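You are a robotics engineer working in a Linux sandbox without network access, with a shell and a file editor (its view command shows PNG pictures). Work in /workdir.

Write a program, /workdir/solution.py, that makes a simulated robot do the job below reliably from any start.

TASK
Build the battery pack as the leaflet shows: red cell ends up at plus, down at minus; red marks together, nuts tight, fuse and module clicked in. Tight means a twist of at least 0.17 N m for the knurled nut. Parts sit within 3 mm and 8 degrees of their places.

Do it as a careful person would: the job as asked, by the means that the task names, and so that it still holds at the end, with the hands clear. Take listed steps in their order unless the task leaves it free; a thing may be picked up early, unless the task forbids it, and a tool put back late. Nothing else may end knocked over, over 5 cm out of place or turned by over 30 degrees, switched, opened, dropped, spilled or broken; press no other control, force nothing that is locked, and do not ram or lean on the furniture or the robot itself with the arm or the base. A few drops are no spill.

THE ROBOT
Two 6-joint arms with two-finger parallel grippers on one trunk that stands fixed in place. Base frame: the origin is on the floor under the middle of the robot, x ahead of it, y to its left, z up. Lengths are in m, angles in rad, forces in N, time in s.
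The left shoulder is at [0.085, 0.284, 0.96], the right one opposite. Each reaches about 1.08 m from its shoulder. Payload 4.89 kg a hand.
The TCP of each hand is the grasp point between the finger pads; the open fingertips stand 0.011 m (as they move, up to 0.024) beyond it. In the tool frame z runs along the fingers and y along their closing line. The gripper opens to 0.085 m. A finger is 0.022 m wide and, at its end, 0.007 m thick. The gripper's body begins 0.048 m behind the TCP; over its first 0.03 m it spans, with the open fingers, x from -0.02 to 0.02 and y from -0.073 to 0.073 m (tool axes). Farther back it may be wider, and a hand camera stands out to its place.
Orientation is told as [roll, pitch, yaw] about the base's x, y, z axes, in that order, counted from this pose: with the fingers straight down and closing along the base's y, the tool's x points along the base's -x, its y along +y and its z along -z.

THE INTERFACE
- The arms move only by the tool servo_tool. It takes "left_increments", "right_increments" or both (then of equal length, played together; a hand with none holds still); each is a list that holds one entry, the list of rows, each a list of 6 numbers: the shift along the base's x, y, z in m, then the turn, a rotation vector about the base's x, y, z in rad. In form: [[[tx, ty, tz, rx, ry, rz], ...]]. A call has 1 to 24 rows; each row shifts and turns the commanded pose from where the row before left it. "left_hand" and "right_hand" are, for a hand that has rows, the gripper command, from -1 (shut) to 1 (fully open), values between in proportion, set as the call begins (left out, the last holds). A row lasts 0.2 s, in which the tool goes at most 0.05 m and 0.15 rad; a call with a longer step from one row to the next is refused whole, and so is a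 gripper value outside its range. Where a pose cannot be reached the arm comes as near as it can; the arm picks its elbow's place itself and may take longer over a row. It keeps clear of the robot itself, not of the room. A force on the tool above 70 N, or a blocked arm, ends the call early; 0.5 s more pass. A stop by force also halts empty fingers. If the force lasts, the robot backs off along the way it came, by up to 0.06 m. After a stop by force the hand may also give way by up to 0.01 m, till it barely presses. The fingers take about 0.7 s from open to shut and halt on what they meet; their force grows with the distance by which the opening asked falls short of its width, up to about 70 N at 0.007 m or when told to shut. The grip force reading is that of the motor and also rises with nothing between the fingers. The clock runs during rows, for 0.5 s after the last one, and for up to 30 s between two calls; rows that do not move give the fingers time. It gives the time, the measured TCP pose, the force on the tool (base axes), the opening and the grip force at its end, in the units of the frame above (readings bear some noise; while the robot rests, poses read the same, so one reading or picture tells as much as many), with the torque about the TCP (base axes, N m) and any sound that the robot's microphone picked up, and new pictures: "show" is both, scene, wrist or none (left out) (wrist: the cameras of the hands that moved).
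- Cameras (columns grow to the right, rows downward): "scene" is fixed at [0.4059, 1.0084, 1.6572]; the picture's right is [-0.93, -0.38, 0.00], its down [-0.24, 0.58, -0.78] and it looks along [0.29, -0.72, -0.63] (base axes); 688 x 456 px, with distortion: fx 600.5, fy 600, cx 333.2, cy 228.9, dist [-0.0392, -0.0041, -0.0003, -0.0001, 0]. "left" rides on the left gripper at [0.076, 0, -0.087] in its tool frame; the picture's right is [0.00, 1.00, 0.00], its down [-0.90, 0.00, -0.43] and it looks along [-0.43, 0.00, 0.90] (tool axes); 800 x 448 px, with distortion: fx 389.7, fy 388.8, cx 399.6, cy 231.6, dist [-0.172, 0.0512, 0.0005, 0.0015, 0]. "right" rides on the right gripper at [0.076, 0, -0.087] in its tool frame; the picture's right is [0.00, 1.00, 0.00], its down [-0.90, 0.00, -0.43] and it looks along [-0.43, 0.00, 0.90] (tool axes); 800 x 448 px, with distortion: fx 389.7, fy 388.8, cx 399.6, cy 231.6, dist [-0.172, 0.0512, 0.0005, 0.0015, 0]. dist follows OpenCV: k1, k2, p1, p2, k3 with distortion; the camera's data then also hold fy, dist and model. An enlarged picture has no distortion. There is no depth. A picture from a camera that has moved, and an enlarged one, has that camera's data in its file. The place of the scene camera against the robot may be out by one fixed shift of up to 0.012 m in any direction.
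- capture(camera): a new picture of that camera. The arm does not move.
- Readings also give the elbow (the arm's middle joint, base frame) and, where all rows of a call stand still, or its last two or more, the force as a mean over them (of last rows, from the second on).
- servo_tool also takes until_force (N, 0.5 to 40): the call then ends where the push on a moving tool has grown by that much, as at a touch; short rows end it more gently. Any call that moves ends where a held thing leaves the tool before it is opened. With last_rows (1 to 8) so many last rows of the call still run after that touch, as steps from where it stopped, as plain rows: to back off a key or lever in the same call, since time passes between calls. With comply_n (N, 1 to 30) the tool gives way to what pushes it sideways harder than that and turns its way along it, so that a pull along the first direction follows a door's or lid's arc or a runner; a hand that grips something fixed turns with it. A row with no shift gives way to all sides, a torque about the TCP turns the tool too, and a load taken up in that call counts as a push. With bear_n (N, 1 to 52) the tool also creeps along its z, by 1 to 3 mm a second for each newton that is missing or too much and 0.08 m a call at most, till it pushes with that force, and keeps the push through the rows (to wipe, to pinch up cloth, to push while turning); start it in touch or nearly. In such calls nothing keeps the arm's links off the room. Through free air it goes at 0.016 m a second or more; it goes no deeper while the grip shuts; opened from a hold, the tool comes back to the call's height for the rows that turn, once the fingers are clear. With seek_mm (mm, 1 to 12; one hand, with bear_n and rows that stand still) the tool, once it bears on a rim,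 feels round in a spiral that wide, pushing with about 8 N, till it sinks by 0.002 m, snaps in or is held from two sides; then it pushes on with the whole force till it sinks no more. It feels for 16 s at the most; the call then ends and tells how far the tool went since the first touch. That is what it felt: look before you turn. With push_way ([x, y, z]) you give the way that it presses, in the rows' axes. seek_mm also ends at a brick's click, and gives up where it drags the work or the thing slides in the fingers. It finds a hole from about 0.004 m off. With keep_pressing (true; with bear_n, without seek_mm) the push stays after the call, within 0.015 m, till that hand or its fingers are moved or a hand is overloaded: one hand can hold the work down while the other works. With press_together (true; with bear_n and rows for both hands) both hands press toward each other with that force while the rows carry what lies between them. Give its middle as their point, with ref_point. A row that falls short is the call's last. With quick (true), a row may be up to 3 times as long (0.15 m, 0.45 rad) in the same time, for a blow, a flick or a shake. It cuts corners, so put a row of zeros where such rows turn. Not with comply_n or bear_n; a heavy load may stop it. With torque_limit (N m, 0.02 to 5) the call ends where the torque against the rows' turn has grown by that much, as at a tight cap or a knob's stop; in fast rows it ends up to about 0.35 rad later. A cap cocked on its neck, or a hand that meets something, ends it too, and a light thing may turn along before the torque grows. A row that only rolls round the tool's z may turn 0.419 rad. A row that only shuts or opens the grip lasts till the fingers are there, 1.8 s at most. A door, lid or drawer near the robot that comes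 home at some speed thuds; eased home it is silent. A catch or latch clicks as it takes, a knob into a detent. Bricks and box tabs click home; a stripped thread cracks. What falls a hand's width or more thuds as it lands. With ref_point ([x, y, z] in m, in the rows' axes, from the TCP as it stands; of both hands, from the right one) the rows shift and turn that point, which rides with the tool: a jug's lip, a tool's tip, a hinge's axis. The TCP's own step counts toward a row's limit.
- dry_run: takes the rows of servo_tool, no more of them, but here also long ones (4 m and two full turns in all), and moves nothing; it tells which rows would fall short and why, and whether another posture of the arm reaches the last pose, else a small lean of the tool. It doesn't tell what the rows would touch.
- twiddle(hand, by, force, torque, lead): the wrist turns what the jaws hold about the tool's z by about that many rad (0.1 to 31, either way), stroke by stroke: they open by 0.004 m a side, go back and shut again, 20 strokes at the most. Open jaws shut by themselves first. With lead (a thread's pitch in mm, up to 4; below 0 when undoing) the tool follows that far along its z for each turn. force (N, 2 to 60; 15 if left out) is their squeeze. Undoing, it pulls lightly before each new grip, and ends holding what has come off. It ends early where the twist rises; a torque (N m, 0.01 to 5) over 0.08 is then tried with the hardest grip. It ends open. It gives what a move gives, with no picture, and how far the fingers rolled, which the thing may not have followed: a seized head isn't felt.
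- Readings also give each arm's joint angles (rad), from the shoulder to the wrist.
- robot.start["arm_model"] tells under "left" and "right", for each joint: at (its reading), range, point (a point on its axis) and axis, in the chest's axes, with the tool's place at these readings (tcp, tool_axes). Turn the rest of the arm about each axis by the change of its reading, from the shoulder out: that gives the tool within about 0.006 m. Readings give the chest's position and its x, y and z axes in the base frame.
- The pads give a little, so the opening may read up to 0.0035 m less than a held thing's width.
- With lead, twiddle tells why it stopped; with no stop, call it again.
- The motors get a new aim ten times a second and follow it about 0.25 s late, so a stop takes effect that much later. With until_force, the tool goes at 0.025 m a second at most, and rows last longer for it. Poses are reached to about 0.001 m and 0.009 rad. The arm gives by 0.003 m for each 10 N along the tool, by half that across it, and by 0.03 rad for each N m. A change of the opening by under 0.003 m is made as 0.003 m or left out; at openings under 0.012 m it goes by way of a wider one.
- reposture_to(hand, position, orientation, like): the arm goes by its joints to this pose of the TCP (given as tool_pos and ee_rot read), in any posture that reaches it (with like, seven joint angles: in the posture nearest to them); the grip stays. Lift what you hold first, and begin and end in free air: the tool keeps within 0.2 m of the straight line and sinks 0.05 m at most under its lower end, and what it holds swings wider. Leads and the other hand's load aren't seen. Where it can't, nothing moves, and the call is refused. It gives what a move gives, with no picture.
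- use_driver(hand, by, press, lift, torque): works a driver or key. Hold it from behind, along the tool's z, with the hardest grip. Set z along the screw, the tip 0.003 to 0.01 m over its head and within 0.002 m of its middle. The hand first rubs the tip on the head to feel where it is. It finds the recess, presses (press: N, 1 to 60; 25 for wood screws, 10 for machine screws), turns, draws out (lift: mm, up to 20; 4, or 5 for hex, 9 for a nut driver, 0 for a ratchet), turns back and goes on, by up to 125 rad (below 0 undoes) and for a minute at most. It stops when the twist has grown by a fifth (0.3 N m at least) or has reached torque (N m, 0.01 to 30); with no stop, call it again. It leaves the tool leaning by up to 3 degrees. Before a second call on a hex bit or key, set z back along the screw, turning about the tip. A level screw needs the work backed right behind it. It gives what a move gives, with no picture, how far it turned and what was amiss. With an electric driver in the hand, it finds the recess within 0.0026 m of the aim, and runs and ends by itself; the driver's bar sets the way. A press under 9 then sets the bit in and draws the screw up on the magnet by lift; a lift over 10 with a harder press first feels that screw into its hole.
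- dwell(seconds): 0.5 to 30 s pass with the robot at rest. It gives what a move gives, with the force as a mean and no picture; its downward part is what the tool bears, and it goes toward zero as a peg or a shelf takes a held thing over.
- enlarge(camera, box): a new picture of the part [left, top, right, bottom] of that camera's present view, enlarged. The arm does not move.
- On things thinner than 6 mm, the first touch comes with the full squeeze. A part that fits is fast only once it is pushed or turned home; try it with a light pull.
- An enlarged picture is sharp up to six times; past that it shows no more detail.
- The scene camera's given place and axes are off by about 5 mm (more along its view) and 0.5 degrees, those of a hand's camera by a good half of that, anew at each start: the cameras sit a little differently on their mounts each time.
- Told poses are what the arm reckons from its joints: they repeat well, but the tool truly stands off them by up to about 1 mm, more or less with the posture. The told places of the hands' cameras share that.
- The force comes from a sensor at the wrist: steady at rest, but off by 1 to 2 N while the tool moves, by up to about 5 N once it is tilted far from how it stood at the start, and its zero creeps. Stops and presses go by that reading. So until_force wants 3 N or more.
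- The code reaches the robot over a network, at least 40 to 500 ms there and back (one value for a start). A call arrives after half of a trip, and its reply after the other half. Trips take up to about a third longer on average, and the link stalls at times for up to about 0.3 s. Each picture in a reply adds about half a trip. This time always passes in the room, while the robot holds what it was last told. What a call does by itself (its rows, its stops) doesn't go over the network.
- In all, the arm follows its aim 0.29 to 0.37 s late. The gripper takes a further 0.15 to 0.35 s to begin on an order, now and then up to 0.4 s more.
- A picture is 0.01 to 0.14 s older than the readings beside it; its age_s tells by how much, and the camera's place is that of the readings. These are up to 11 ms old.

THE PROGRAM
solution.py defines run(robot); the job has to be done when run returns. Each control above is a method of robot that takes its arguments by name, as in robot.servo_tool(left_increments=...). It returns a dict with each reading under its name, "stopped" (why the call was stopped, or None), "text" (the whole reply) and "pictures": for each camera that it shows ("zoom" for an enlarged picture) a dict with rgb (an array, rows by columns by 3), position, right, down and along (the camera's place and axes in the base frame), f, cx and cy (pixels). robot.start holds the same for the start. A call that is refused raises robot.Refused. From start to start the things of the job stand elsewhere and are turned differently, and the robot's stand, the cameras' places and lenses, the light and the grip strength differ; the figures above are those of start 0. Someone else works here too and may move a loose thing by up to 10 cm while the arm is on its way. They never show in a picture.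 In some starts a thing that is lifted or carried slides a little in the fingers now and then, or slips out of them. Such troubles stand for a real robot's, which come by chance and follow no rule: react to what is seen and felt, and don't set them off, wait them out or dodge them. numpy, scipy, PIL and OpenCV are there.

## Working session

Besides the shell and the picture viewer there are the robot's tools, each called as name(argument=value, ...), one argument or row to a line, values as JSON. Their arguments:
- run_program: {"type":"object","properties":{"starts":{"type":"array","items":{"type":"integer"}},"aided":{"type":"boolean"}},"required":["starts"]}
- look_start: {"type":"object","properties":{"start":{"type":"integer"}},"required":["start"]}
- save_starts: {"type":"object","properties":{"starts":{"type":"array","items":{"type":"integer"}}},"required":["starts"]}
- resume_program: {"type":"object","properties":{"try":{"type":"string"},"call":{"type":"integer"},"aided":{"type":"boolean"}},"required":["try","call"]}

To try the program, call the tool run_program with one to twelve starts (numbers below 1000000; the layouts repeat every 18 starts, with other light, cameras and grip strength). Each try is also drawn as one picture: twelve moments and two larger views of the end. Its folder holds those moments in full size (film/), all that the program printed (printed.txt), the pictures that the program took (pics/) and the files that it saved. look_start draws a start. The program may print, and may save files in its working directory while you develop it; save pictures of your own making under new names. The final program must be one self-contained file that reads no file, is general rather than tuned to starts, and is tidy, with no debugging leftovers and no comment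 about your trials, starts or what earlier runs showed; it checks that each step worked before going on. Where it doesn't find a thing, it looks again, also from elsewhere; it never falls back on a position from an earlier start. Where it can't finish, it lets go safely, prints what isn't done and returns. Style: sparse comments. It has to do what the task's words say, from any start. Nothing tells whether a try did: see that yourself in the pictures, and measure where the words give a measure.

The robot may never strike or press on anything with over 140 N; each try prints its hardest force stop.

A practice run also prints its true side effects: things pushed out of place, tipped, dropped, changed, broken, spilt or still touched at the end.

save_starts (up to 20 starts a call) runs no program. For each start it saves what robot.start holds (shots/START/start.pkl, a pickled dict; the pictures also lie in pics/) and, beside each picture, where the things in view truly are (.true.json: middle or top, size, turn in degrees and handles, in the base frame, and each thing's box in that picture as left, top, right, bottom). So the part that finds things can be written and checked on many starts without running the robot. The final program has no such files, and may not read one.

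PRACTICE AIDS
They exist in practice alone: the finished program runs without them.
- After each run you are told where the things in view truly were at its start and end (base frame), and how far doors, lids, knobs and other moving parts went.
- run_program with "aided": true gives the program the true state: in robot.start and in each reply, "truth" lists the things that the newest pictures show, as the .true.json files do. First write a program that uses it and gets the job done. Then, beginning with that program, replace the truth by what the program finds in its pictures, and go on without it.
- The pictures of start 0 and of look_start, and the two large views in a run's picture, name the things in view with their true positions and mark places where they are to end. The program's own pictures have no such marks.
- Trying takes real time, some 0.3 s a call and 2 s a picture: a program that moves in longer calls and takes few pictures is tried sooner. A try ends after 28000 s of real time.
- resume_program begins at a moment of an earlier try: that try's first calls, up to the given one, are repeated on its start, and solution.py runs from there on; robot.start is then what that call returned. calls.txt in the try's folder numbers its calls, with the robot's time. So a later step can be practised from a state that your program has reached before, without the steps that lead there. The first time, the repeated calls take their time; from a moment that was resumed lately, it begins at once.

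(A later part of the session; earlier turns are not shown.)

run_program(
  starts=[0],
  aided=true,
)

```text
start 0: the program ran to its end; ended at 4 s after 7 calls; force stops 0; side effects: none; picture: runs/002_start0/film.png
truly, at the start (base frame, m): battery cell middle [0.7, 0.34, 0.785], turned -115.0 degrees; battery cell middle [0.7, 0.285, 0.785], turned -90.0 degrees; battery cell middle [0.677, 0.211, 0.785], turned 82.0 degrees; battery cell middle [0.738, 0.097, 0.785], turned -156.0 degrees; battery cell middle [0.778, 0.365, 0.785], turned 163.0 degrees; battery cell middle [0.76, 0.285, 0.785], turned -65.0 degrees; battery cell middle [0.76, 0.23, 0.785], turned -115.0 degrees; battery cell middle [0.76, 0.175, 0.785], turned -90.0 degrees; nylon sleeve middle [0.712, 0.409, 0.753], turned 157.0 degrees; side guard middle [0.911, -0.145, 0.788], turned -90.0 degrees; nylon sleeve middle [0.754, -0.013, 0.763], turned 175.0 degrees; side guard middle [0.911, -0.275, 0.788], turned -90.0 degrees; cell spacer middle [0.819, -0.269, 0.766], turned -92.0 degrees; contact plate middle [0.718, -0.21, 0.768], turned -90.0 degrees; knurled nut middle [0.648, 0.089, 0.752], turned 131.0 degrees; knurled nut middle [0.847, 0.207, 0.756], turned -17.0 degrees
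truly, at the end (base frame, m): battery cell middle [0.7, 0.34, 0.785], turned -115.0 degrees; battery cell middle [0.7, 0.285, 0.785], turned -90.0 degrees; battery cell middle [0.677, 0.211, 0.785], turned 82.0 degrees; battery cell middle [0.738, 0.097, 0.785], turned -156.0 degrees; battery cell middle [0.778, 0.365, 0.785], turned 163.0 degrees; battery cell middle [0.76, 0.285, 0.785], turned -65.0 degrees; battery cell middle [0.76, 0.23, 0.785], turned -115.0 degrees; battery cell middle [0.76, 0.175, 0.785], turned -90.0 degrees; nylon sleeve middle [0.712, 0.409, 0.753], turned 157.0 degrees; side guard middle [0.911, -0.145, 0.788], turned -90.0 degrees; nylon sleeve middle [0.754, -0.013, 0.763], turned 175.0 degrees; side guard middle [0.911, -0.275, 0.788], turned -90.0 degrees; cell spacer middle [0.819, -0.269, 0.766], turned -92.0 degrees; contact plate middle [0.718, -0.21, 0.768], turned -90.0 degrees; knurled nut middle [0.648, 0.089, 0.752], turned 131.0 degrees; knurled nut middle [0.847, 0.207, 0.756], turned -17.0 degrees

left_joint angles: [-0.38, -0.147, 0.0, 1.946, 1.798, 1.567, -0.38]
left_elbow: [0.005, 0.3909, 1.3799]
right_tool_pos: [0.6196, -0.0842, 1.0285]
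right_ee_rot: [0.0, 0.002, 0.0]
right_force: [0.2, 0.0, 0.0]
right_torque: [0.0, 0.02, 0.0]
right_gripper_width: 0.0852
right_grasp_force: 0.0
right_joint angles: [0.333, 0.377, 0.0, 1.412, 1.787, 1.571, 0.333]
right_elbow: [0.205, -0.3619, 1.355]
left joints allow a turn about the tool's z of: [2.618, -3.316]
chest position: [-0.0001, -0.0, 0.96]
chest axes: [[1.0, 0.0, 0.0], [0.0, 1.0, 0.0], [0.0, 0.0, 1.0]]
t: 3.2
left_tool_pos: [0.4997, 0.4504, 1.0497]
left_ee_rot: [0.0, 0.0, 0.0]
left_force: [0.0, -0.3, -0.1]
left_torque: [0.04, -0.01, 0.0]
left_gripper_width: 0.0852
left_grasp_force: 0.0
left_joint angles: [-0.377, -0.147, 0.0, 1.946, 1.799, 1.571, -0.377]
left_elbow: [0.005, 0.3909, 1.3799]
right_tool_pos: [0.8493, 0.0298, 1.0299]
right_ee_rot: [0.0, -0.443, -0.005]
right_force: [-0.4, 0.1, 0.0]
right_torque: [-0.02, -0.03, 0.04]
right_gripper_width: 0.0852
right_grasp_force: 0.1
right_joint angles: [0.417, 0.874, 0.0, 0.757, 2.04, 1.747, 0.384]
right_elbow: [0.355, -0.282, 1.233]
right joints allow a turn about the tool's z of: [2.618, -3.316]
chest position: [-0.0002, 0.0001, 0.96]
chest axes: [[1.0, 0.0001, 0.0001], [-0.0001, 1.0, -0.0001], [-0.0001, 0.0001, 1.0]]
{'position': array([0.7441, 0.0292, 1.0747]), 'right': array([2.9e-03, 1.0e+00, 1.0e-04]), 'down': array([ 0.6305, -0.0018,  0.7763]), 'along': array([ 0.7763, -0.0021, -0.6305]), 'f': 718.4, 'cx': 400.5, 'cy': 345.4, 'age_s': 0.03, 'rgb': (448, 800, 3)} 1.84 times; it has an f, cx and cy of its own
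{'position': array([0.7441, 0.0291, 1.075 ]), 'right': array([2.6e-03, 1.0e+00, 5.0e-04]), 'down': array([ 0.6296, -0.0019,  0.777 ]), 'along': array([ 0.777 , -0.0017, -0.6295]), 'f': 713.3, 'cx': 400.7, 'cy': 61.3, 'age_s': 0.05, 'rgb': (448, 800, 3)} 1.83 times; it has an f, cx and cy of its own
{'position': array([0.7442, 0.0292, 1.0753]), 'right': array([2.6e-03, 1.0e+00, 7.0e-04]), 'down': array([ 0.6294, -0.0021,  0.7772]), 'along': array([ 0.7772, -0.0016, -0.6293]), 'f': 332.2, 'cx': 402.1, 'cy': 231.8, 'age_s': 0.026, 'rgb': (448, 800, 3)} 0.85 times; it has an f, cx and cy of its own
{'position': array([0.4059, 1.0084, 1.6572]), 'right': array([-0.926 , -0.3775,  0.    ]), 'down': array([-0.2381,  0.5839, -0.7762]), 'along': array([ 0.293 , -0.7187, -0.6305]), 'f': 1280.8, 'cx': 651.7, 'cy': 342.2, 'age_s': 0.023, 'rgb': (452, 688, 3)}
```

```bash
cd /workdir; ls -R runs; head -3 runs/002_start0/printed.txt; cat runs/002_start0/calls.txt
```

```text
runs:
002_start0

runs/002_start0:
calls.txt
film
film.png
pics
printed.txt
solution.py

runs/002_start0/film:
00_0s.png
01_0s.png
02_0s.png
03_0s.png
04_0s.png
05_0s.png
06_4s.png
07_4s.png
08_4s.png
09_4s.png
10_4s.png
11_4s.png

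runs/002_start0/pics:
000_left.json
000_left.png
000_right.json
000_right.png
000_scene.json
000_scene.png
003_right.json
003_right.png
004_zoom.json
004_zoom.png
005_zoom.json
005_zoom.png
006_zoom.json
006_zoom.png
007_zoom.json
007_zoom.png
/workdir/runs/002_start0 ['.link', 'solution.py', 'printed.txt', 'pics']
t: 1.3
left_tool_pos: [0.4998, 0.4508, 1.0497]
1 1.3 s servo_tool
2 3.2 s servo_tool
3 3.3 s capture
4 3.4 s enlarge
5 3.5 s enlarge
6 3.6 s enlarge
7 3.7 s enlarge
```

View /workdir/runs/002_start0/pics/003_right.png

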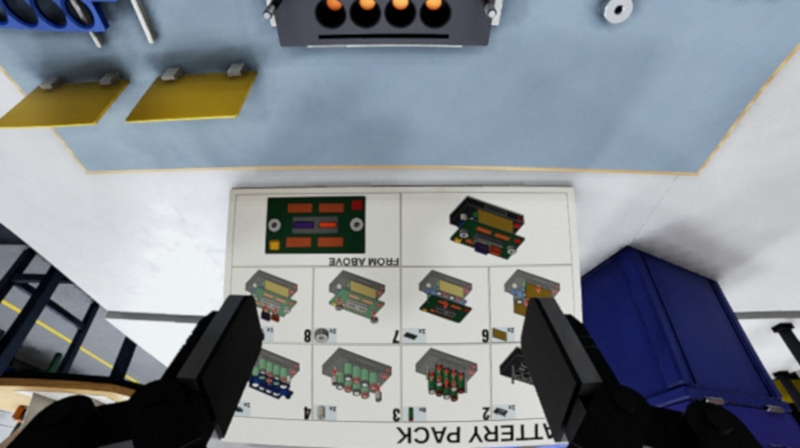

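View /workdir/runs/002_start0/pics/004_zoom.png

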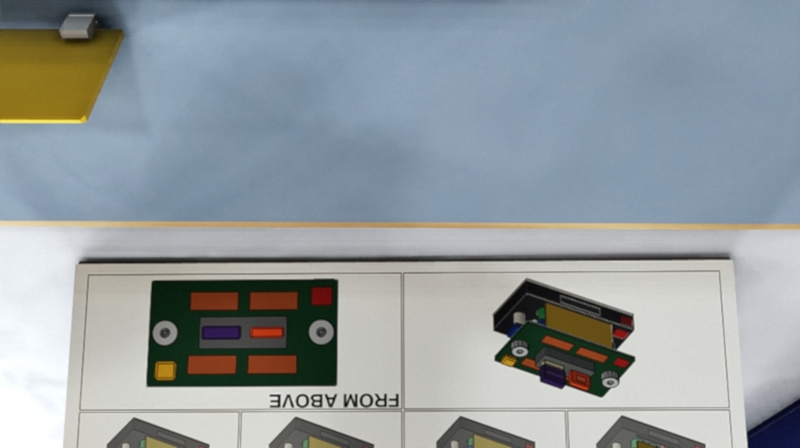

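```bash
cd /workdir; cat > dev.py <<'EOF'
import numpy as np, os
from scipy.spatial.transform import Rotation as Rot
R0=np.diag([-1.,1,-1])
class D:
    def __init__(s,robot): s.robot=robot; s.r=robot.start
    def pose(s,h):
        r=s.r; return np.array(r[h+'_tool_pos']), Rot.from_euler('xyz',r[h+'_ee_rot'])
    def move(s,h,p,rpy,**kw):
        p0,q0=s.pose(h); q=Rot.from_euler('xyz',rpy) if not isinstance(rpy,Rot) else rpy
        d=np.array(p)-p0; w=(q*q0.inv()).as_rotvec()
        n=int(max(1,np.ceil(np.linalg.norm(d)/0.045),np.ceil(np.linalg.norm(w)/0.14)))
        rows=[list(d/n)+list(w/n)]*n+[[0]*6]*2
        for i in range(0,len(rows),24):
            s.r=s.robot.servo_tool(**{h+'_increments':[rows[i:i+24]]},**kw)
        print(h,s.r[h+'_tool_pos'],s.r[h+'_ee_rot'],s.r['stopped'])
    def zoom_at(s,cam,pic,X,half):
        d=np.array(X)-pic['position']; x=d@pic['right']/(d@pic['along']); y=d@pic['down']/(d@pic['along'])
        k=pic['dist']; r2=x*x+y*y; g=1+k[0]*r2+k[1]*r2*r2
        u=pic['cx']+pic['f']*x*g; v=pic['cy']+pic['fy']*y*g
        H,W=pic['rgb'].shape[:2]
        hw=half; hh=half*H/W
        u=np.clip(u,hw,W-hw); v=np.clip(v,hh,H-hh)
        return s.robot.enlarge(camera=cam,box=[int(u-hw),int(v-hh),int(u+hw),int(v+hh)])
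EOF
cat > solution.py <<'EOF'
import sys; sys.path.insert(0,'/workdir')
from dev import *
def run(robot):
    d=D(robot)
    d.move('left',[0.5,0.45,1.05],[0,0,0])
    d.move('right',[0.88,0.03,1.03],[0,-0.8,0])
    robot.capture(camera='right')
    for y in (130,190,250):
        for x in (220,400):
            robot.enlarge(camera='right',box=[x,y,x+190,y+106])
    d.move('right',[0.80,0.03,0.93],[0,0.0,0])
    p=robot.capture(camera='right')['pictures']['right']
    d.zoom_at('right',p,[0.82,0.03,0.78],170)
    d.move('right',[0.84,0.03,0.93],[0,0.44,0])
    p=robot.capture(camera='right')['pictures']['right']
    d.zoom_at('right',p,[0.82,0.03,0.78],170)
    d.move('right',[0.70,-0.06,0.88],[0,0.0,0])
    p=robot.capture(camera='right')['pictures']['right']
    d.zoom_at('right',p,[0.69,-0.07,0.76],130)
    d.move('right',[0.72,-0.21,0.88],[0,0.0,0])
    p=robot.capture(camera='right')['pictures']['right']
    d.zoom_at('right',p,[0.718,-0.21,0.77],200)
    d.move('right',[0.82,-0.26,0.9],[0,0.0,0])
    p=robot.capture(camera='right')['pictures']['right']
    d.zoom_at('right',p,[0.82,-0.26,0.77],200)
    d.move('right',[0.6,-0.26,1.0],[0,0.0,0])
    d.move('left',[0.8,0.23,0.92],[0,0.0,0])
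    p=robot.capture(camera='left')['pictures']['left']
    d.zoom_at('left',p,[0.81,0.2,0.76],130)
EOF
```

```text
(no output)
```

run_program(
  starts=[0],
)

```text
start 0: the program ran to its end; ended at 21 s after 28 calls; force stops 0; side effects: none; picture: runs/003_start0/film.png
truly, at the start (base frame, m): battery cell middle [0.7, 0.34, 0.785], turned -115.0 degrees; battery cell middle [0.7, 0.285, 0.785], turned -90.0 degrees; battery cell middle [0.677, 0.211, 0.785], turned 82.0 degrees; battery cell middle [0.738, 0.097, 0.785], turned -156.0 degrees; battery cell middle [0.778, 0.365, 0.785], turned 163.0 degrees; battery cell middle [0.76, 0.285, 0.785], turned -65.0 degrees; battery cell middle [0.76, 0.23, 0.785], turned -115.0 degrees; battery cell middle [0.76, 0.175, 0.785], turned -90.0 degrees; nylon sleeve middle [0.712, 0.409, 0.753], turned 157.0 degrees; side guard middle [0.911, -0.145, 0.788], turned -90.0 degrees; nylon sleeve middle [0.754, -0.013, 0.763], turned 175.0 degrees; side guard middle [0.911, -0.275, 0.788], turned -90.0 degrees; cell spacer middle [0.819, -0.269, 0.766], turned -92.0 degrees; contact plate middle [0.718, -0.21, 0.768], turned -90.0 degrees; knurled nut middle [0.648, 0.089, 0.752], turned 131.0 degrees; knurled nut middle [0.847, 0.207, 0.756], turned -17.0 degrees
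truly, at the end (base frame, m): battery cell middle [0.7, 0.34, 0.785], turned -115.0 degrees; battery cell middle [0.7, 0.285, 0.785], turned -90.0 degrees; battery cell middle [0.677, 0.211, 0.785], turned 82.0 degrees; battery cell middle [0.738, 0.097, 0.785], turned -156.0 degrees; battery cell middle [0.778, 0.365, 0.785], turned 163.0 degrees; battery cell middle [0.76, 0.285, 0.785], turned -65.0 degrees; battery cell middle [0.76, 0.23, 0.785], turned -115.0 degrees; battery cell middle [0.76, 0.175, 0.785], turned -90.0 degrees; nylon sleeve middle [0.712, 0.409, 0.753], turned 157.0 degrees; side guard middle [0.911, -0.145, 0.788], turned -90.0 degrees; nylon sleeve middle [0.754, -0.013, 0.763], turned 175.0 degrees; side guard middle [0.911, -0.275, 0.788], turned -90.0 degrees; cell spacer middle [0.819, -0.269, 0.766], turned -92.0 degrees; contact plate middle [0.718, -0.21, 0.768], turned -90.0 degrees; knurled nut middle [0.648, 0.089, 0.752], turned 131.0 degrees; knurled nut middle [0.847, 0.207, 0.756], turned -17.0 degrees
left [0.4998, 0.4505, 1.0495] [0.0, 0.0, 0.0] None
right [0.8794, 0.0301, 1.0297] [0.0, -0.803, -0.004] None
right [0.8007, 0.0295, 0.9304] [0.002, -0.002, 0.0] None
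right [0.8093, 0.0292, 0.9298] [0.004, 0.108, 0.0] None
right [0.6999, -0.06, 0.8807] [0.003, 0.004, 0.0] None
right [0.7201, -0.21, 0.8796] [-0.003, 0.002, 0.002] None
right [0.8201, -0.2598, 0.9003] [-0.002, -0.006, 0.001] None
right [0.5997, -0.2598, 0.9998] [0.006, -0.001, 0.002] None
left [0.7999, 0.2293, 0.9204] [0.0, 0.0, 0.0] None
```

```bash
cd /workdir; ls runs/003_start0/pics/*.png; cat > mont.py <<'EOF'
import sys
from PIL import Image
def mont(out,files,cols=2,rot=False,scale=1.0):
    ims=[Image.open(f).convert('RGB') for f in files]
    if rot: ims=[i.rotate(180) for i in ims]
    w=int(max(i.width for i in ims)*scale);h=int(max(i.height for i in ims)*scale)
    W=Image.new('RGB',(w*cols,h*((len(ims)+cols-1)//cols)))
    for k,i in enumerate(ims): W.paste(i.resize((int(i.width*scale),int(i.height*scale)),Image.LANCZOS),((k%cols)*w,(k//cols)*h))
    W.save(out)
if __name__=='__main__':
    mont(sys.argv[1],sys.argv[5:],int(sys.argv[2]),sys.argv[3]=='r',float(sys.argv[4]))
EOF
cd runs/003_start0/pics; python3 /workdir/mont.py /workdir/pics/a.png 2 r 1 009_zoom.png 008_zoom.png 007_zoom.png 006_zoom.png 005_zoom.png 004_zoom.png
```

```text
runs/003_start0/pics/000_left.png
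runs/003_start0/pics/000_right.png
runs/003_start0/pics/000_scene.png
runs/003_start0/pics/003_right.png
runs/003_start0/pics/004_zoom.png
runs/003_start0/pics/005_zoom.png
runs/003_start0/pics/006_zoom.png
runs/003_start0/pics/007_zoom.png
runs/003_start0/pics/008_zoom.png
runs/003_start0/pics/009_zoom.png
runs/003_start0/pics/012_right.png
runs/003_start0/pics/013_zoom.png
runs/003_start0/pics/015_right.png
runs/003_start0/pics/016_zoom.png
runs/003_start0/pics/018_right.png
runs/003_start0/pics/019_zoom.png
runs/003_start0/pics/022_right.png
runs/003_start0/pics/023_zoom.png
runs/003_start0/pics/025_right.png
runs/003_start0/pics/026_zoom.png
runs/003_start0/pics/030_left.png
runs/003_start0/pics/031_zoom.png
```

View /workdir/pics/a.png

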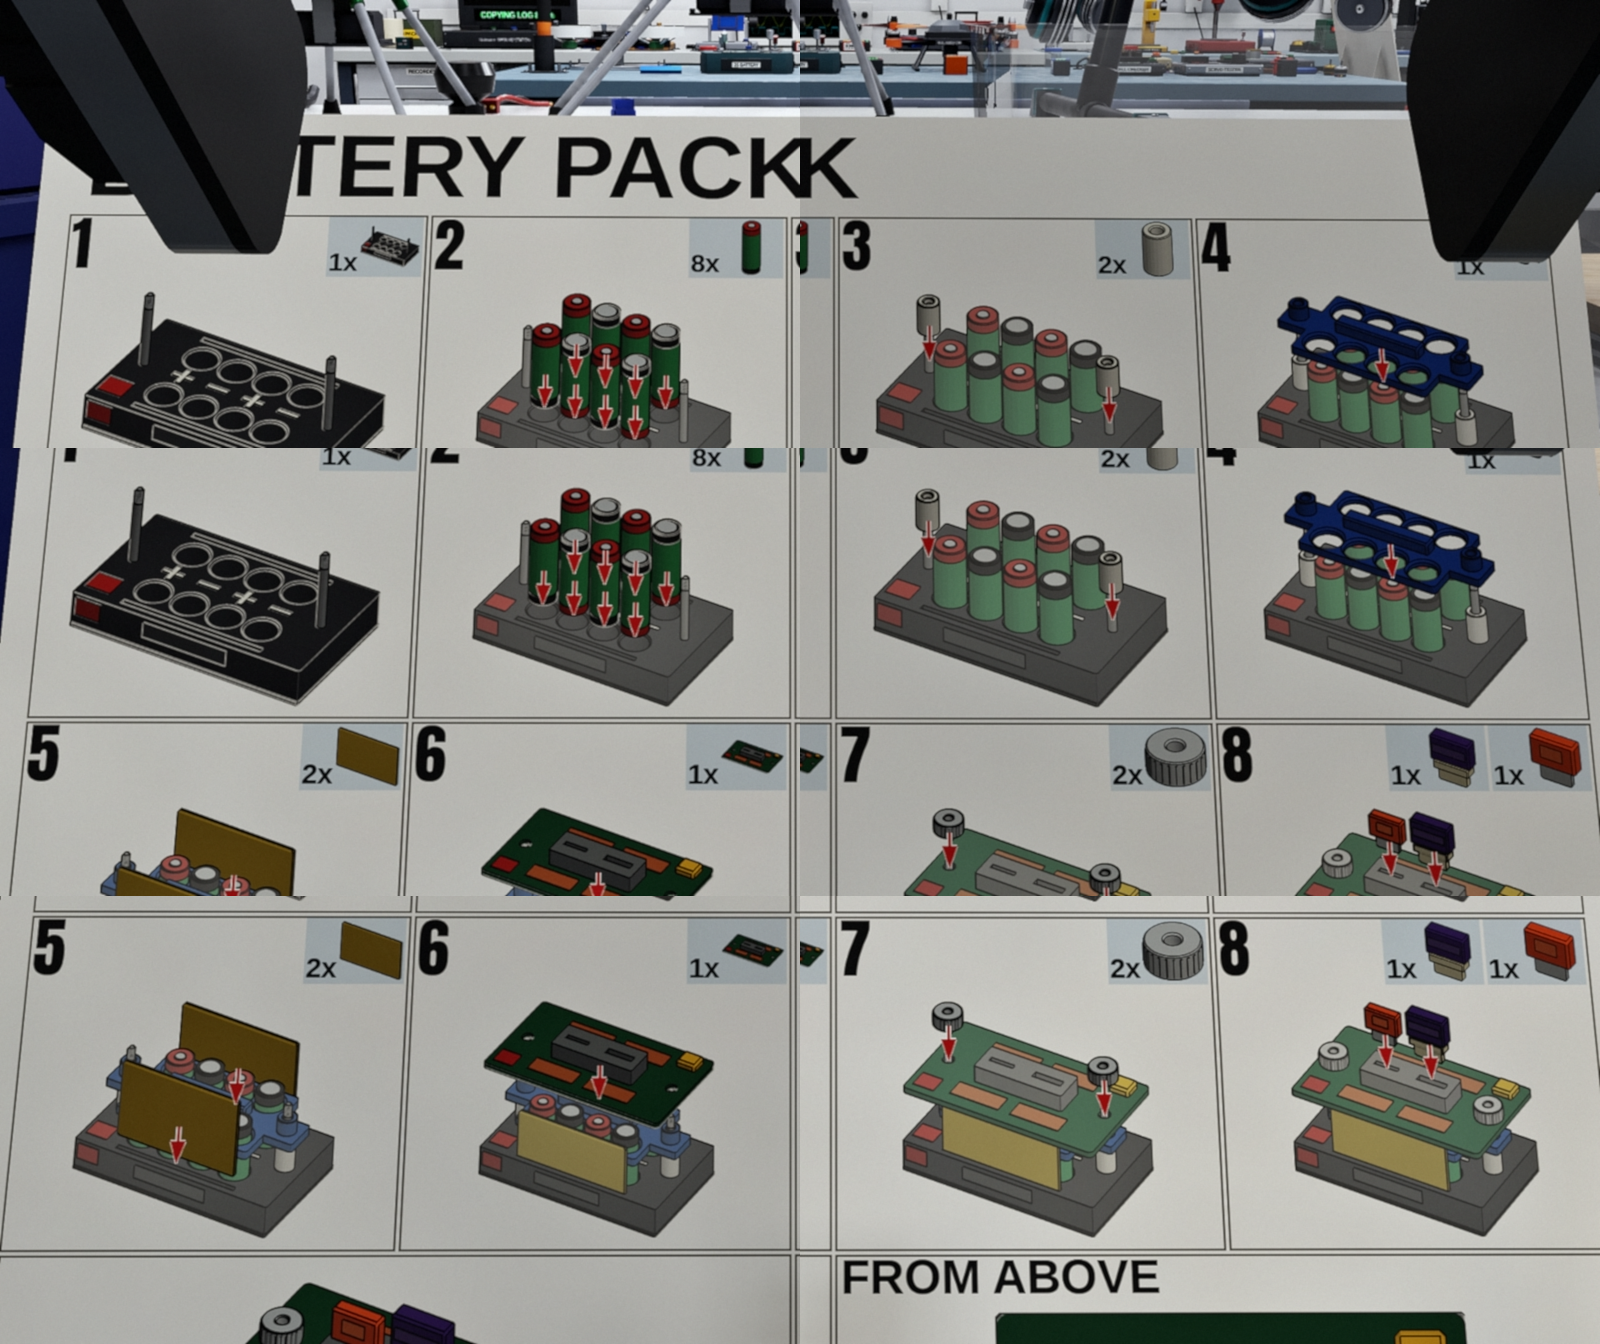

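```bash
cd /workdir/runs/003_start0/pics; python3 /workdir/mont.py /workdir/pics/a.png 2 r 1 013_zoom.png 016_zoom.png 019_zoom.png 023_zoom.png 026_zoom.png 031_zoom.png
```

```text
(no output)
```

View /workdir/pics/a.png

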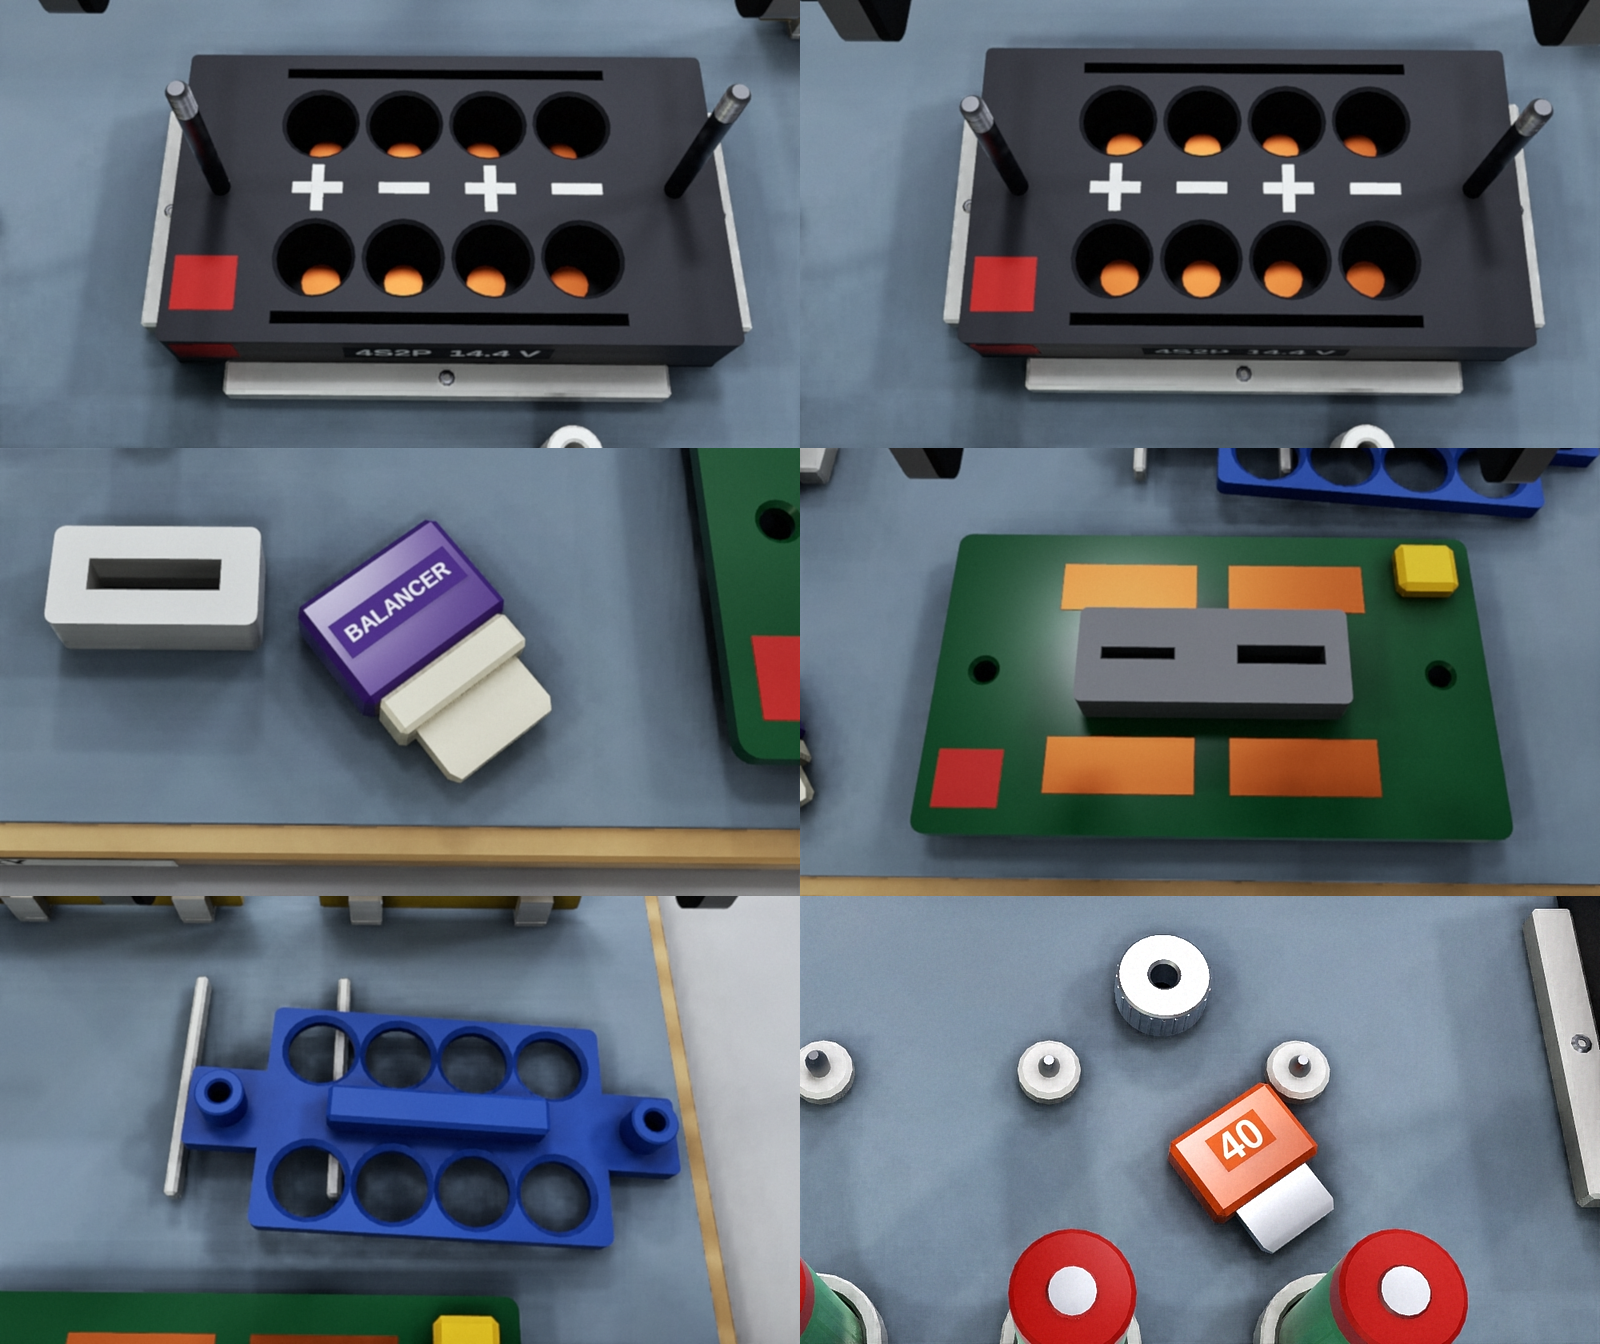

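```bash
cd /workdir; cat > rect.py <<'EOF'
import numpy as np, cv2, pickle
def proj(p,X):
    d=np.asarray(X,float)-p['position']; z=d@p['along']; x=d@p['right']/z; y=d@p['down']/z
    if 'dist' in p and p.get('dist') is not None:
        k=p['dist']; r2=x*x+y*y; g=1+k[0]*r2+k[1]*r2*r2+k[4]*r2**3
        x,y=x*g+2*k[2]*x*y+k[3]*(r2+2*x*x), y*g+k[2]*(r2+2*y*y)+2*k[3]*x*y
    return np.stack([p['cx']+p['f']*x,p['cy']+p.get('fy',p['f'])*y],-1)
def ortho(p,x0,x1,y0,y1,z,res):
    xs=np.arange(x1,x0,-res); ys=np.arange(y1,y0,-res)
    X=np.stack(np.broadcast_arrays(xs[:,None],ys[None,:],z),-1)
    uv=proj(p,X).astype(np.float32)
    return cv2.remap(np.ascontiguousarray(p['rgb']),uv[...,0],uv[...,1],cv2.INTER_CUBIC)
EOF
python3 -c "
from rect import *
from PIL import Image
ims=[]
for s in range(18):
    d=pickle.load(open(f'shots/{s}/start.pkl','rb'))
    o=ortho(d['pictures']['scene'],0.57,1.0,-0.5,0.55,0.76,0.0016)
    cv2.putText(o,str(s),(5,25),0,0.9,(255,0,0),2)
    ims.append(o)
W=np.vstack([np.hstack(ims[i*3:i*3+3]) for i in range(6)])
Image.fromarray(W).save('pics/a.png'); print(W.shape)
"
```

```text
(1614, 1971, 3)
```

View /workdir/pics/a.png

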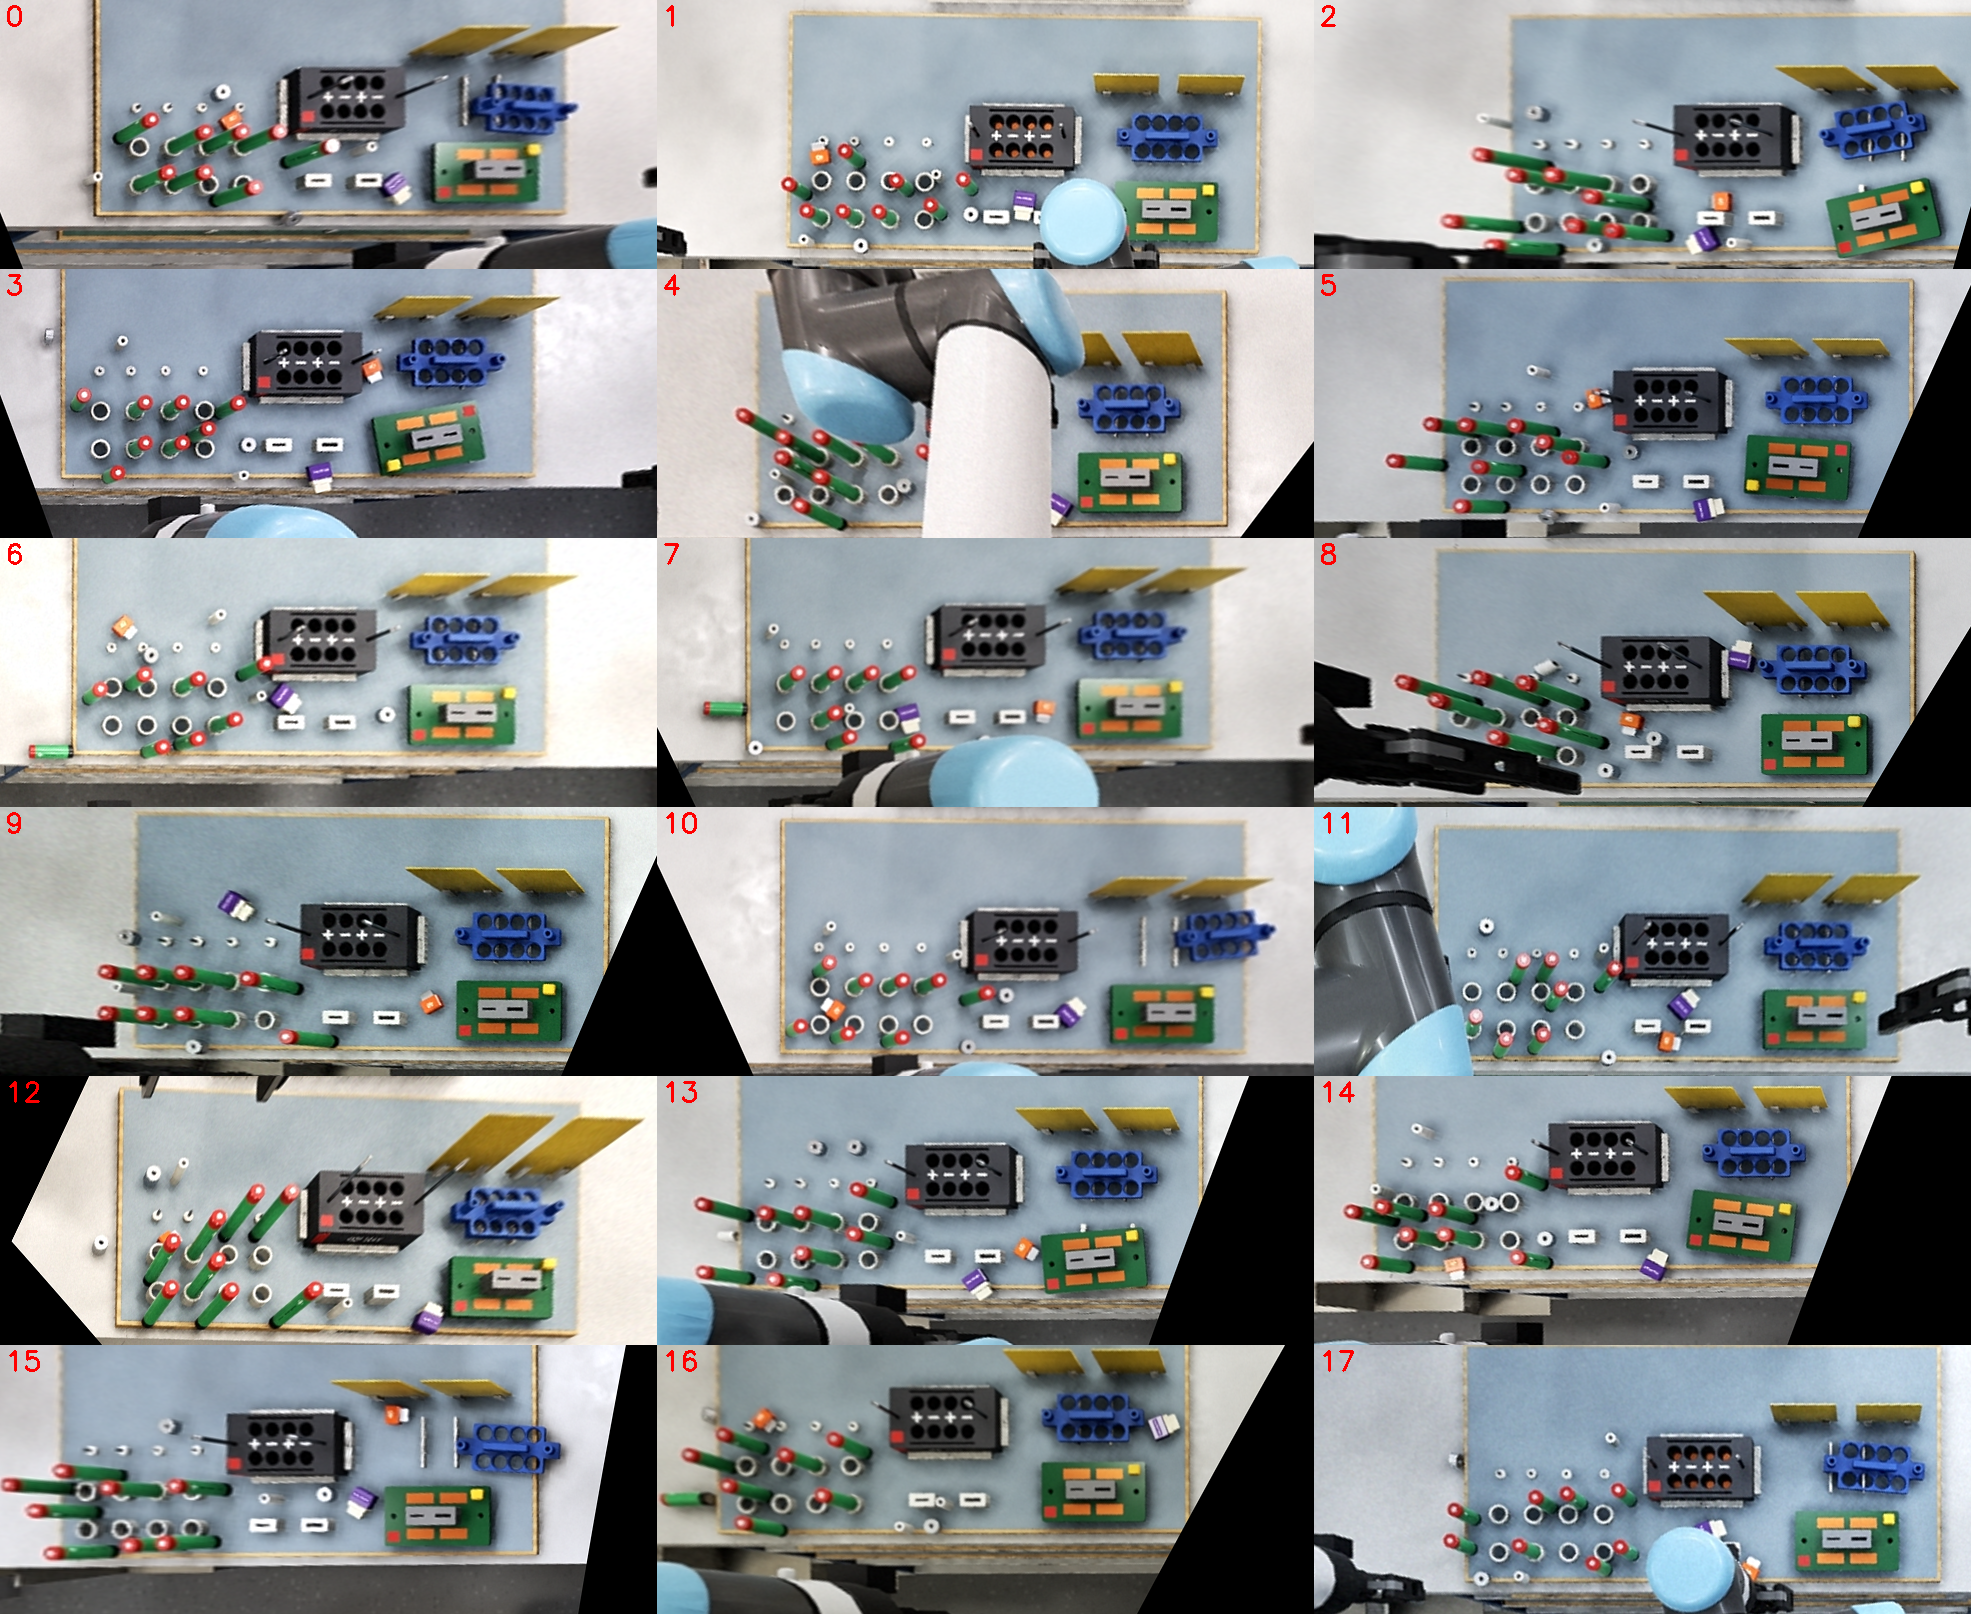

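```bash
cd /workdir
python3 -c "
import pickle,numpy as np
np.set_printoptions(precision=4,suppress=True)
for s in (0,1,5,9):
  d=pickle.load(open(f'shots/{s}/start.pkl','rb'))
  for h in ('left','right'):
    m=d['arm_model'][h]; P=np.array(m['point']);A=np.array(m['axis']);t=np.array(m['tcp'])
    n=A[1]; 
    def inpl(v): return np.linalg.norm(v-(v@n)*n)
    print(s,h,P[0],'a2',inpl(P[3]-P[1]).round(4),'a3',inpl(P[4]-P[3]).round(4),'d4',((P[6]-P[0])@n).round(4),'d5',((P[6]-P[5])@A[5]).round(4),'d6',((t-P[5])@A[6]).round(4), 'sh',(P[1]-P[0])-((P[1]-P[0])@n)*n, np.array(d[h+'_tool_pos'])-t)
  print({c:(p['f'],p['rgb'].shape,p['dist'][:2]) for c,p in d['pictures'].items()})
  from scipy.spatial.transform import Rotation as Rot
  for h in ('left','right'):
    p=d['pictures'][h]; R=Rot.from_euler('xyz',d[h+'_ee_rot']).as_matrix()@np.diag([-1.,1,-1])
    print(R.T@(p['position']-d[h+'_tool_pos']),R.T@p['along'],R.T@p['right'])
"
python3 -c "
import pickle,numpy as np
np.set_printoptions(precision=4,suppress=True)
for s in range(18):
  d=pickle.load(open(f'shots/{s}/start.pkl','rb'))
  from scipy.spatial.transform import Rotation as Rot
  o=[]
  for h in ('left','right'):
    p=d['pictures'][h]; m=d['arm_model'][h]; R=np.array(m['tool_axes']).T
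    o+=[p['f'],p['rgb'].shape[:2],R.T@(p['position']-d[h+'_tool_pos']),R.T@p['along']]
  print(s,*o)
"
```

```text
0 left [0.06 0.42 0.  ] a2 0.425 a3 0.392 d4 -0.134 d5 0.1 d6 -0.242 sh [-0.  0.  0.] [-0.0002 -0.0001  0.9602]
0 right [ 0.06 -0.42  0.  ] a2 0.425 a3 0.392 d4 0.1341 d5 -0.1 d6 0.242 sh [-0. -0.  0.] [0.     0.0001 0.96  ]
{'scene': (600.5, (456, 688, 3), array([-0.0392, -0.0041])), 'right': (389.7, (448, 800, 3), array([-0.172 ,  0.0512])), 'left': (389.7, (448, 800, 3), array([-0.172 ,  0.0512]))}
[ 0.0767 -0.0009 -0.0863] [-0.429  -0.0005  0.9033] [0.0014 1.     0.0012]
[ 0.0756 -0.001  -0.086 ] [-0.4292 -0.0005  0.9032] [0.0009 1.     0.001 ]
1 left [0.06 0.42 0.  ] a2 0.425 a3 0.392 d4 -0.134 d5 0.1 d6 -0.2421 sh [ 0. -0.  0.] [0.0001 0.0001 0.9602]
1 right [ 0.06 -0.42  0.  ] a2 0.425 a3 0.392 d4 0.1339 d5 -0.1 d6 0.2421 sh [0. 0. 0.] [0.   0.   0.96]
{'scene': (600.5, (456, 688, 3), array([-0.0392, -0.0041])), 'right': (389.7, (448, 800, 3), array([-0.172 ,  0.0512])), 'left': (389.7, (448, 800, 3), array([-0.172 ,  0.0512]))}
[ 0.0768  0.0005 -0.0862] [-0.432   0.0008  0.9019] [ 0.0008  1.     -0.0005]
[ 0.0776 -0.0003 -0.0861] [-0.4318  0.0002  0.902 ] [0.0004 1.     0.0001]
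5 left [0.06 0.42 0.  ] a2 0.425 a3 0.392 d4 -0.134 d5 0.0999 d6 -0.242 sh [0. 0. 0.] [0.     0.     0.9599]
5 right [ 0.06 -0.42  0.  ] a2 0.425 a3 0.392 d4 0.1339 d5 -0.0999 d6 0.2421 sh [0. 0. 0.] [0.     0.0001 0.9601]
{'scene': (524.5, (456, 688, 3), array([-0.0392, -0.0041])), 'right': (389.7, (448, 800, 3), array([-0.172 ,  0.0512])), 'left': (389.7, (448, 800, 3), array([-0.172 ,  0.0512]))}
[ 0.0759  0.0006 -0.0864] [-0.4318 -0.001   0.902 ] [-0.0008  1.      0.0007]
[ 0.0769  0.0007 -0.0861] [-0.4318 -0.0011  0.9019] [-0.0019  1.      0.0003]
9 left [0.06 0.42 0.  ] a2 0.425 a3 0.392 d4 -0.134 d5 0.1001 d6 -0.2421 sh [0. 0. 0.] [ 0.0001 -0.0001  0.9599]
9 right [ 0.06 -0.42  0.  ] a2 0.425 a3 0.392 d4 0.134 d5 -0.1 d6 0.2421 sh [0. 0. 0.] [-0.0001 -0.0001  0.9599]
{'scene': (511.2, (456, 688, 3), array([-0.0392, -0.0041])), 'right': (389.7, (448, 800, 3), array([-0.172 ,  0.0512])), 'left': (389.7, (448, 800, 3), array([-0.172 ,  0.0512]))}
[ 0.0768 -0.0004 -0.0867] [-0.4293  0.0003  0.9031] [0.0011 1.     0.0002]
[ 0.0756 -0.0004 -0.0865] [-0.4296  0.0004  0.903 ] [0.0012 1.     0.0002]
0 389.7 (448, 800) [ 0.0767 -0.0009 -0.0863] [-0.4286 -0.0003  0.9035] 389.7 (448, 800) [ 0.0755 -0.0011 -0.0861] [-0.4289 -0.0001  0.9034]
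1 389.7 (448, 800) [ 0.0767  0.0005 -0.0862] [-0.4315  0.0006  0.9022] 389.7 (448, 800) [ 0.0775 -0.0003 -0.0862] [-0.4312  0.0005  0.9023]
2 389.7 (448, 800) [ 0.0767 -0.0003 -0.0863] [-0.4299  0.0005  0.9028] 389.7 (448, 800) [ 0.0758 -0.0008 -0.0864] [-0.4303  0.0006  0.9027]
3 389.7 (448, 800) [ 0.0756  0.0001 -0.0865] [-0.4292 -0.0001  0.9032] 389.7 (448, 800) [ 0.0762  0.0011 -0.0862] [-0.4292 -0.0003  0.9033]
4 389.7 (448, 800) [ 0.0767  0.0004 -0.0865] [-0.4316  0.0001  0.902 ] 389.7 (448, 800) [ 0.0768 -0.0003 -0.0863] [-0.4318  0.0004  0.902 ]
5 389.7 (448, 800) [ 0.0759  0.0006 -0.0864] [-0.4318 -0.0009  0.902 ] 389.7 (448, 800) [ 0.0769  0.0007 -0.0861] [-0.4317 -0.0008  0.9019]
6 389.7 (448, 800) [ 0.0775 -0.0001 -0.0862] [-0.4316  0.0009  0.9021] 389.7 (448, 800) [ 0.0768 -0.0012 -0.0861] [-0.4313  0.001   0.9022]
7 389.7 (448, 800) [ 0.0758 -0.     -0.0869] [-0.4302  0.0003  0.9027] 389.7 (448, 800) [ 0.0758  0.001  -0.0862] [-0.4301  0.0003  0.9027]
8 389.7 (448, 800) [ 0.0767 -0.0009 -0.0864] [-0.4302 -0.001   0.9028] 389.7 (448, 800) [ 0.0752 -0.0006 -0.0859] [-0.4303 -0.0012  0.9027]
9 389.7 (448, 800) [ 0.0768 -0.0004 -0.0867] [-0.4296  0.0001  0.903 ] 389.7 (448, 800) [ 0.0756 -0.0004 -0.0865] [-0.4295  0.0003  0.903 ]
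10 389.7 (448, 800) [ 0.0772 -0.0005 -0.0863] [-0.4301  0.0001  0.9028] 389.7 (448, 800) [ 0.076  -0.0013 -0.086 ] [-0.4301  0.0001  0.9028]
11 389.7 (448, 800) [ 0.0757  0.0007 -0.086 ] [-0.4303 -0.0003  0.9027] 389.7 (448, 800) [ 0.0766  0.0008 -0.0864] [-0.4305 -0.0003  0.9026]
12 389.7 (448, 800) [ 0.0757  0.0002 -0.0865] [-0.4299  0.0001  0.9029] 389.7 (448, 800) [ 0.0764  0.0013 -0.0863] [-0.4297 -0.      0.903 ]
13 389.7 (448, 800) [ 0.0773 -0.0001 -0.0863] [-0.4289  0.0002  0.9033] 389.7 (448, 800) [ 0.0765 -0.0014 -0.0859] [-0.4288 -0.0001  0.9034]
14 389.7 (448, 800) [ 0.0774  0.0002 -0.0863] [-0.4297 -0.0001  0.9029] 389.7 (448, 800) [ 0.0768 -0.0011 -0.0861] [-0.43   -0.0002  0.9029]
15 389.7 (448, 800) [ 0.0761 -0.001  -0.0862] [-0.4307  0.0015  0.9025] 389.7 (448, 800) [ 0.0749  0.0004 -0.0864] [-0.4307  0.0016  0.9025]
16 389.7 (448, 800) [ 0.0767  0.001  -0.0864] [-0.4305  0.0012  0.9026] 389.7 (448, 800) [ 0.0774 -0.0002 -0.0861] [-0.4303  0.0014  0.9027]
17 389.7 (448, 800) [ 0.0762 -0.0006 -0.0866] [-0.4316 -0.0018  0.9021] 389.7 (448, 800) [ 0.0754 -0.0003 -0.0863] [-0.4317 -0.0019  0.9021]
```

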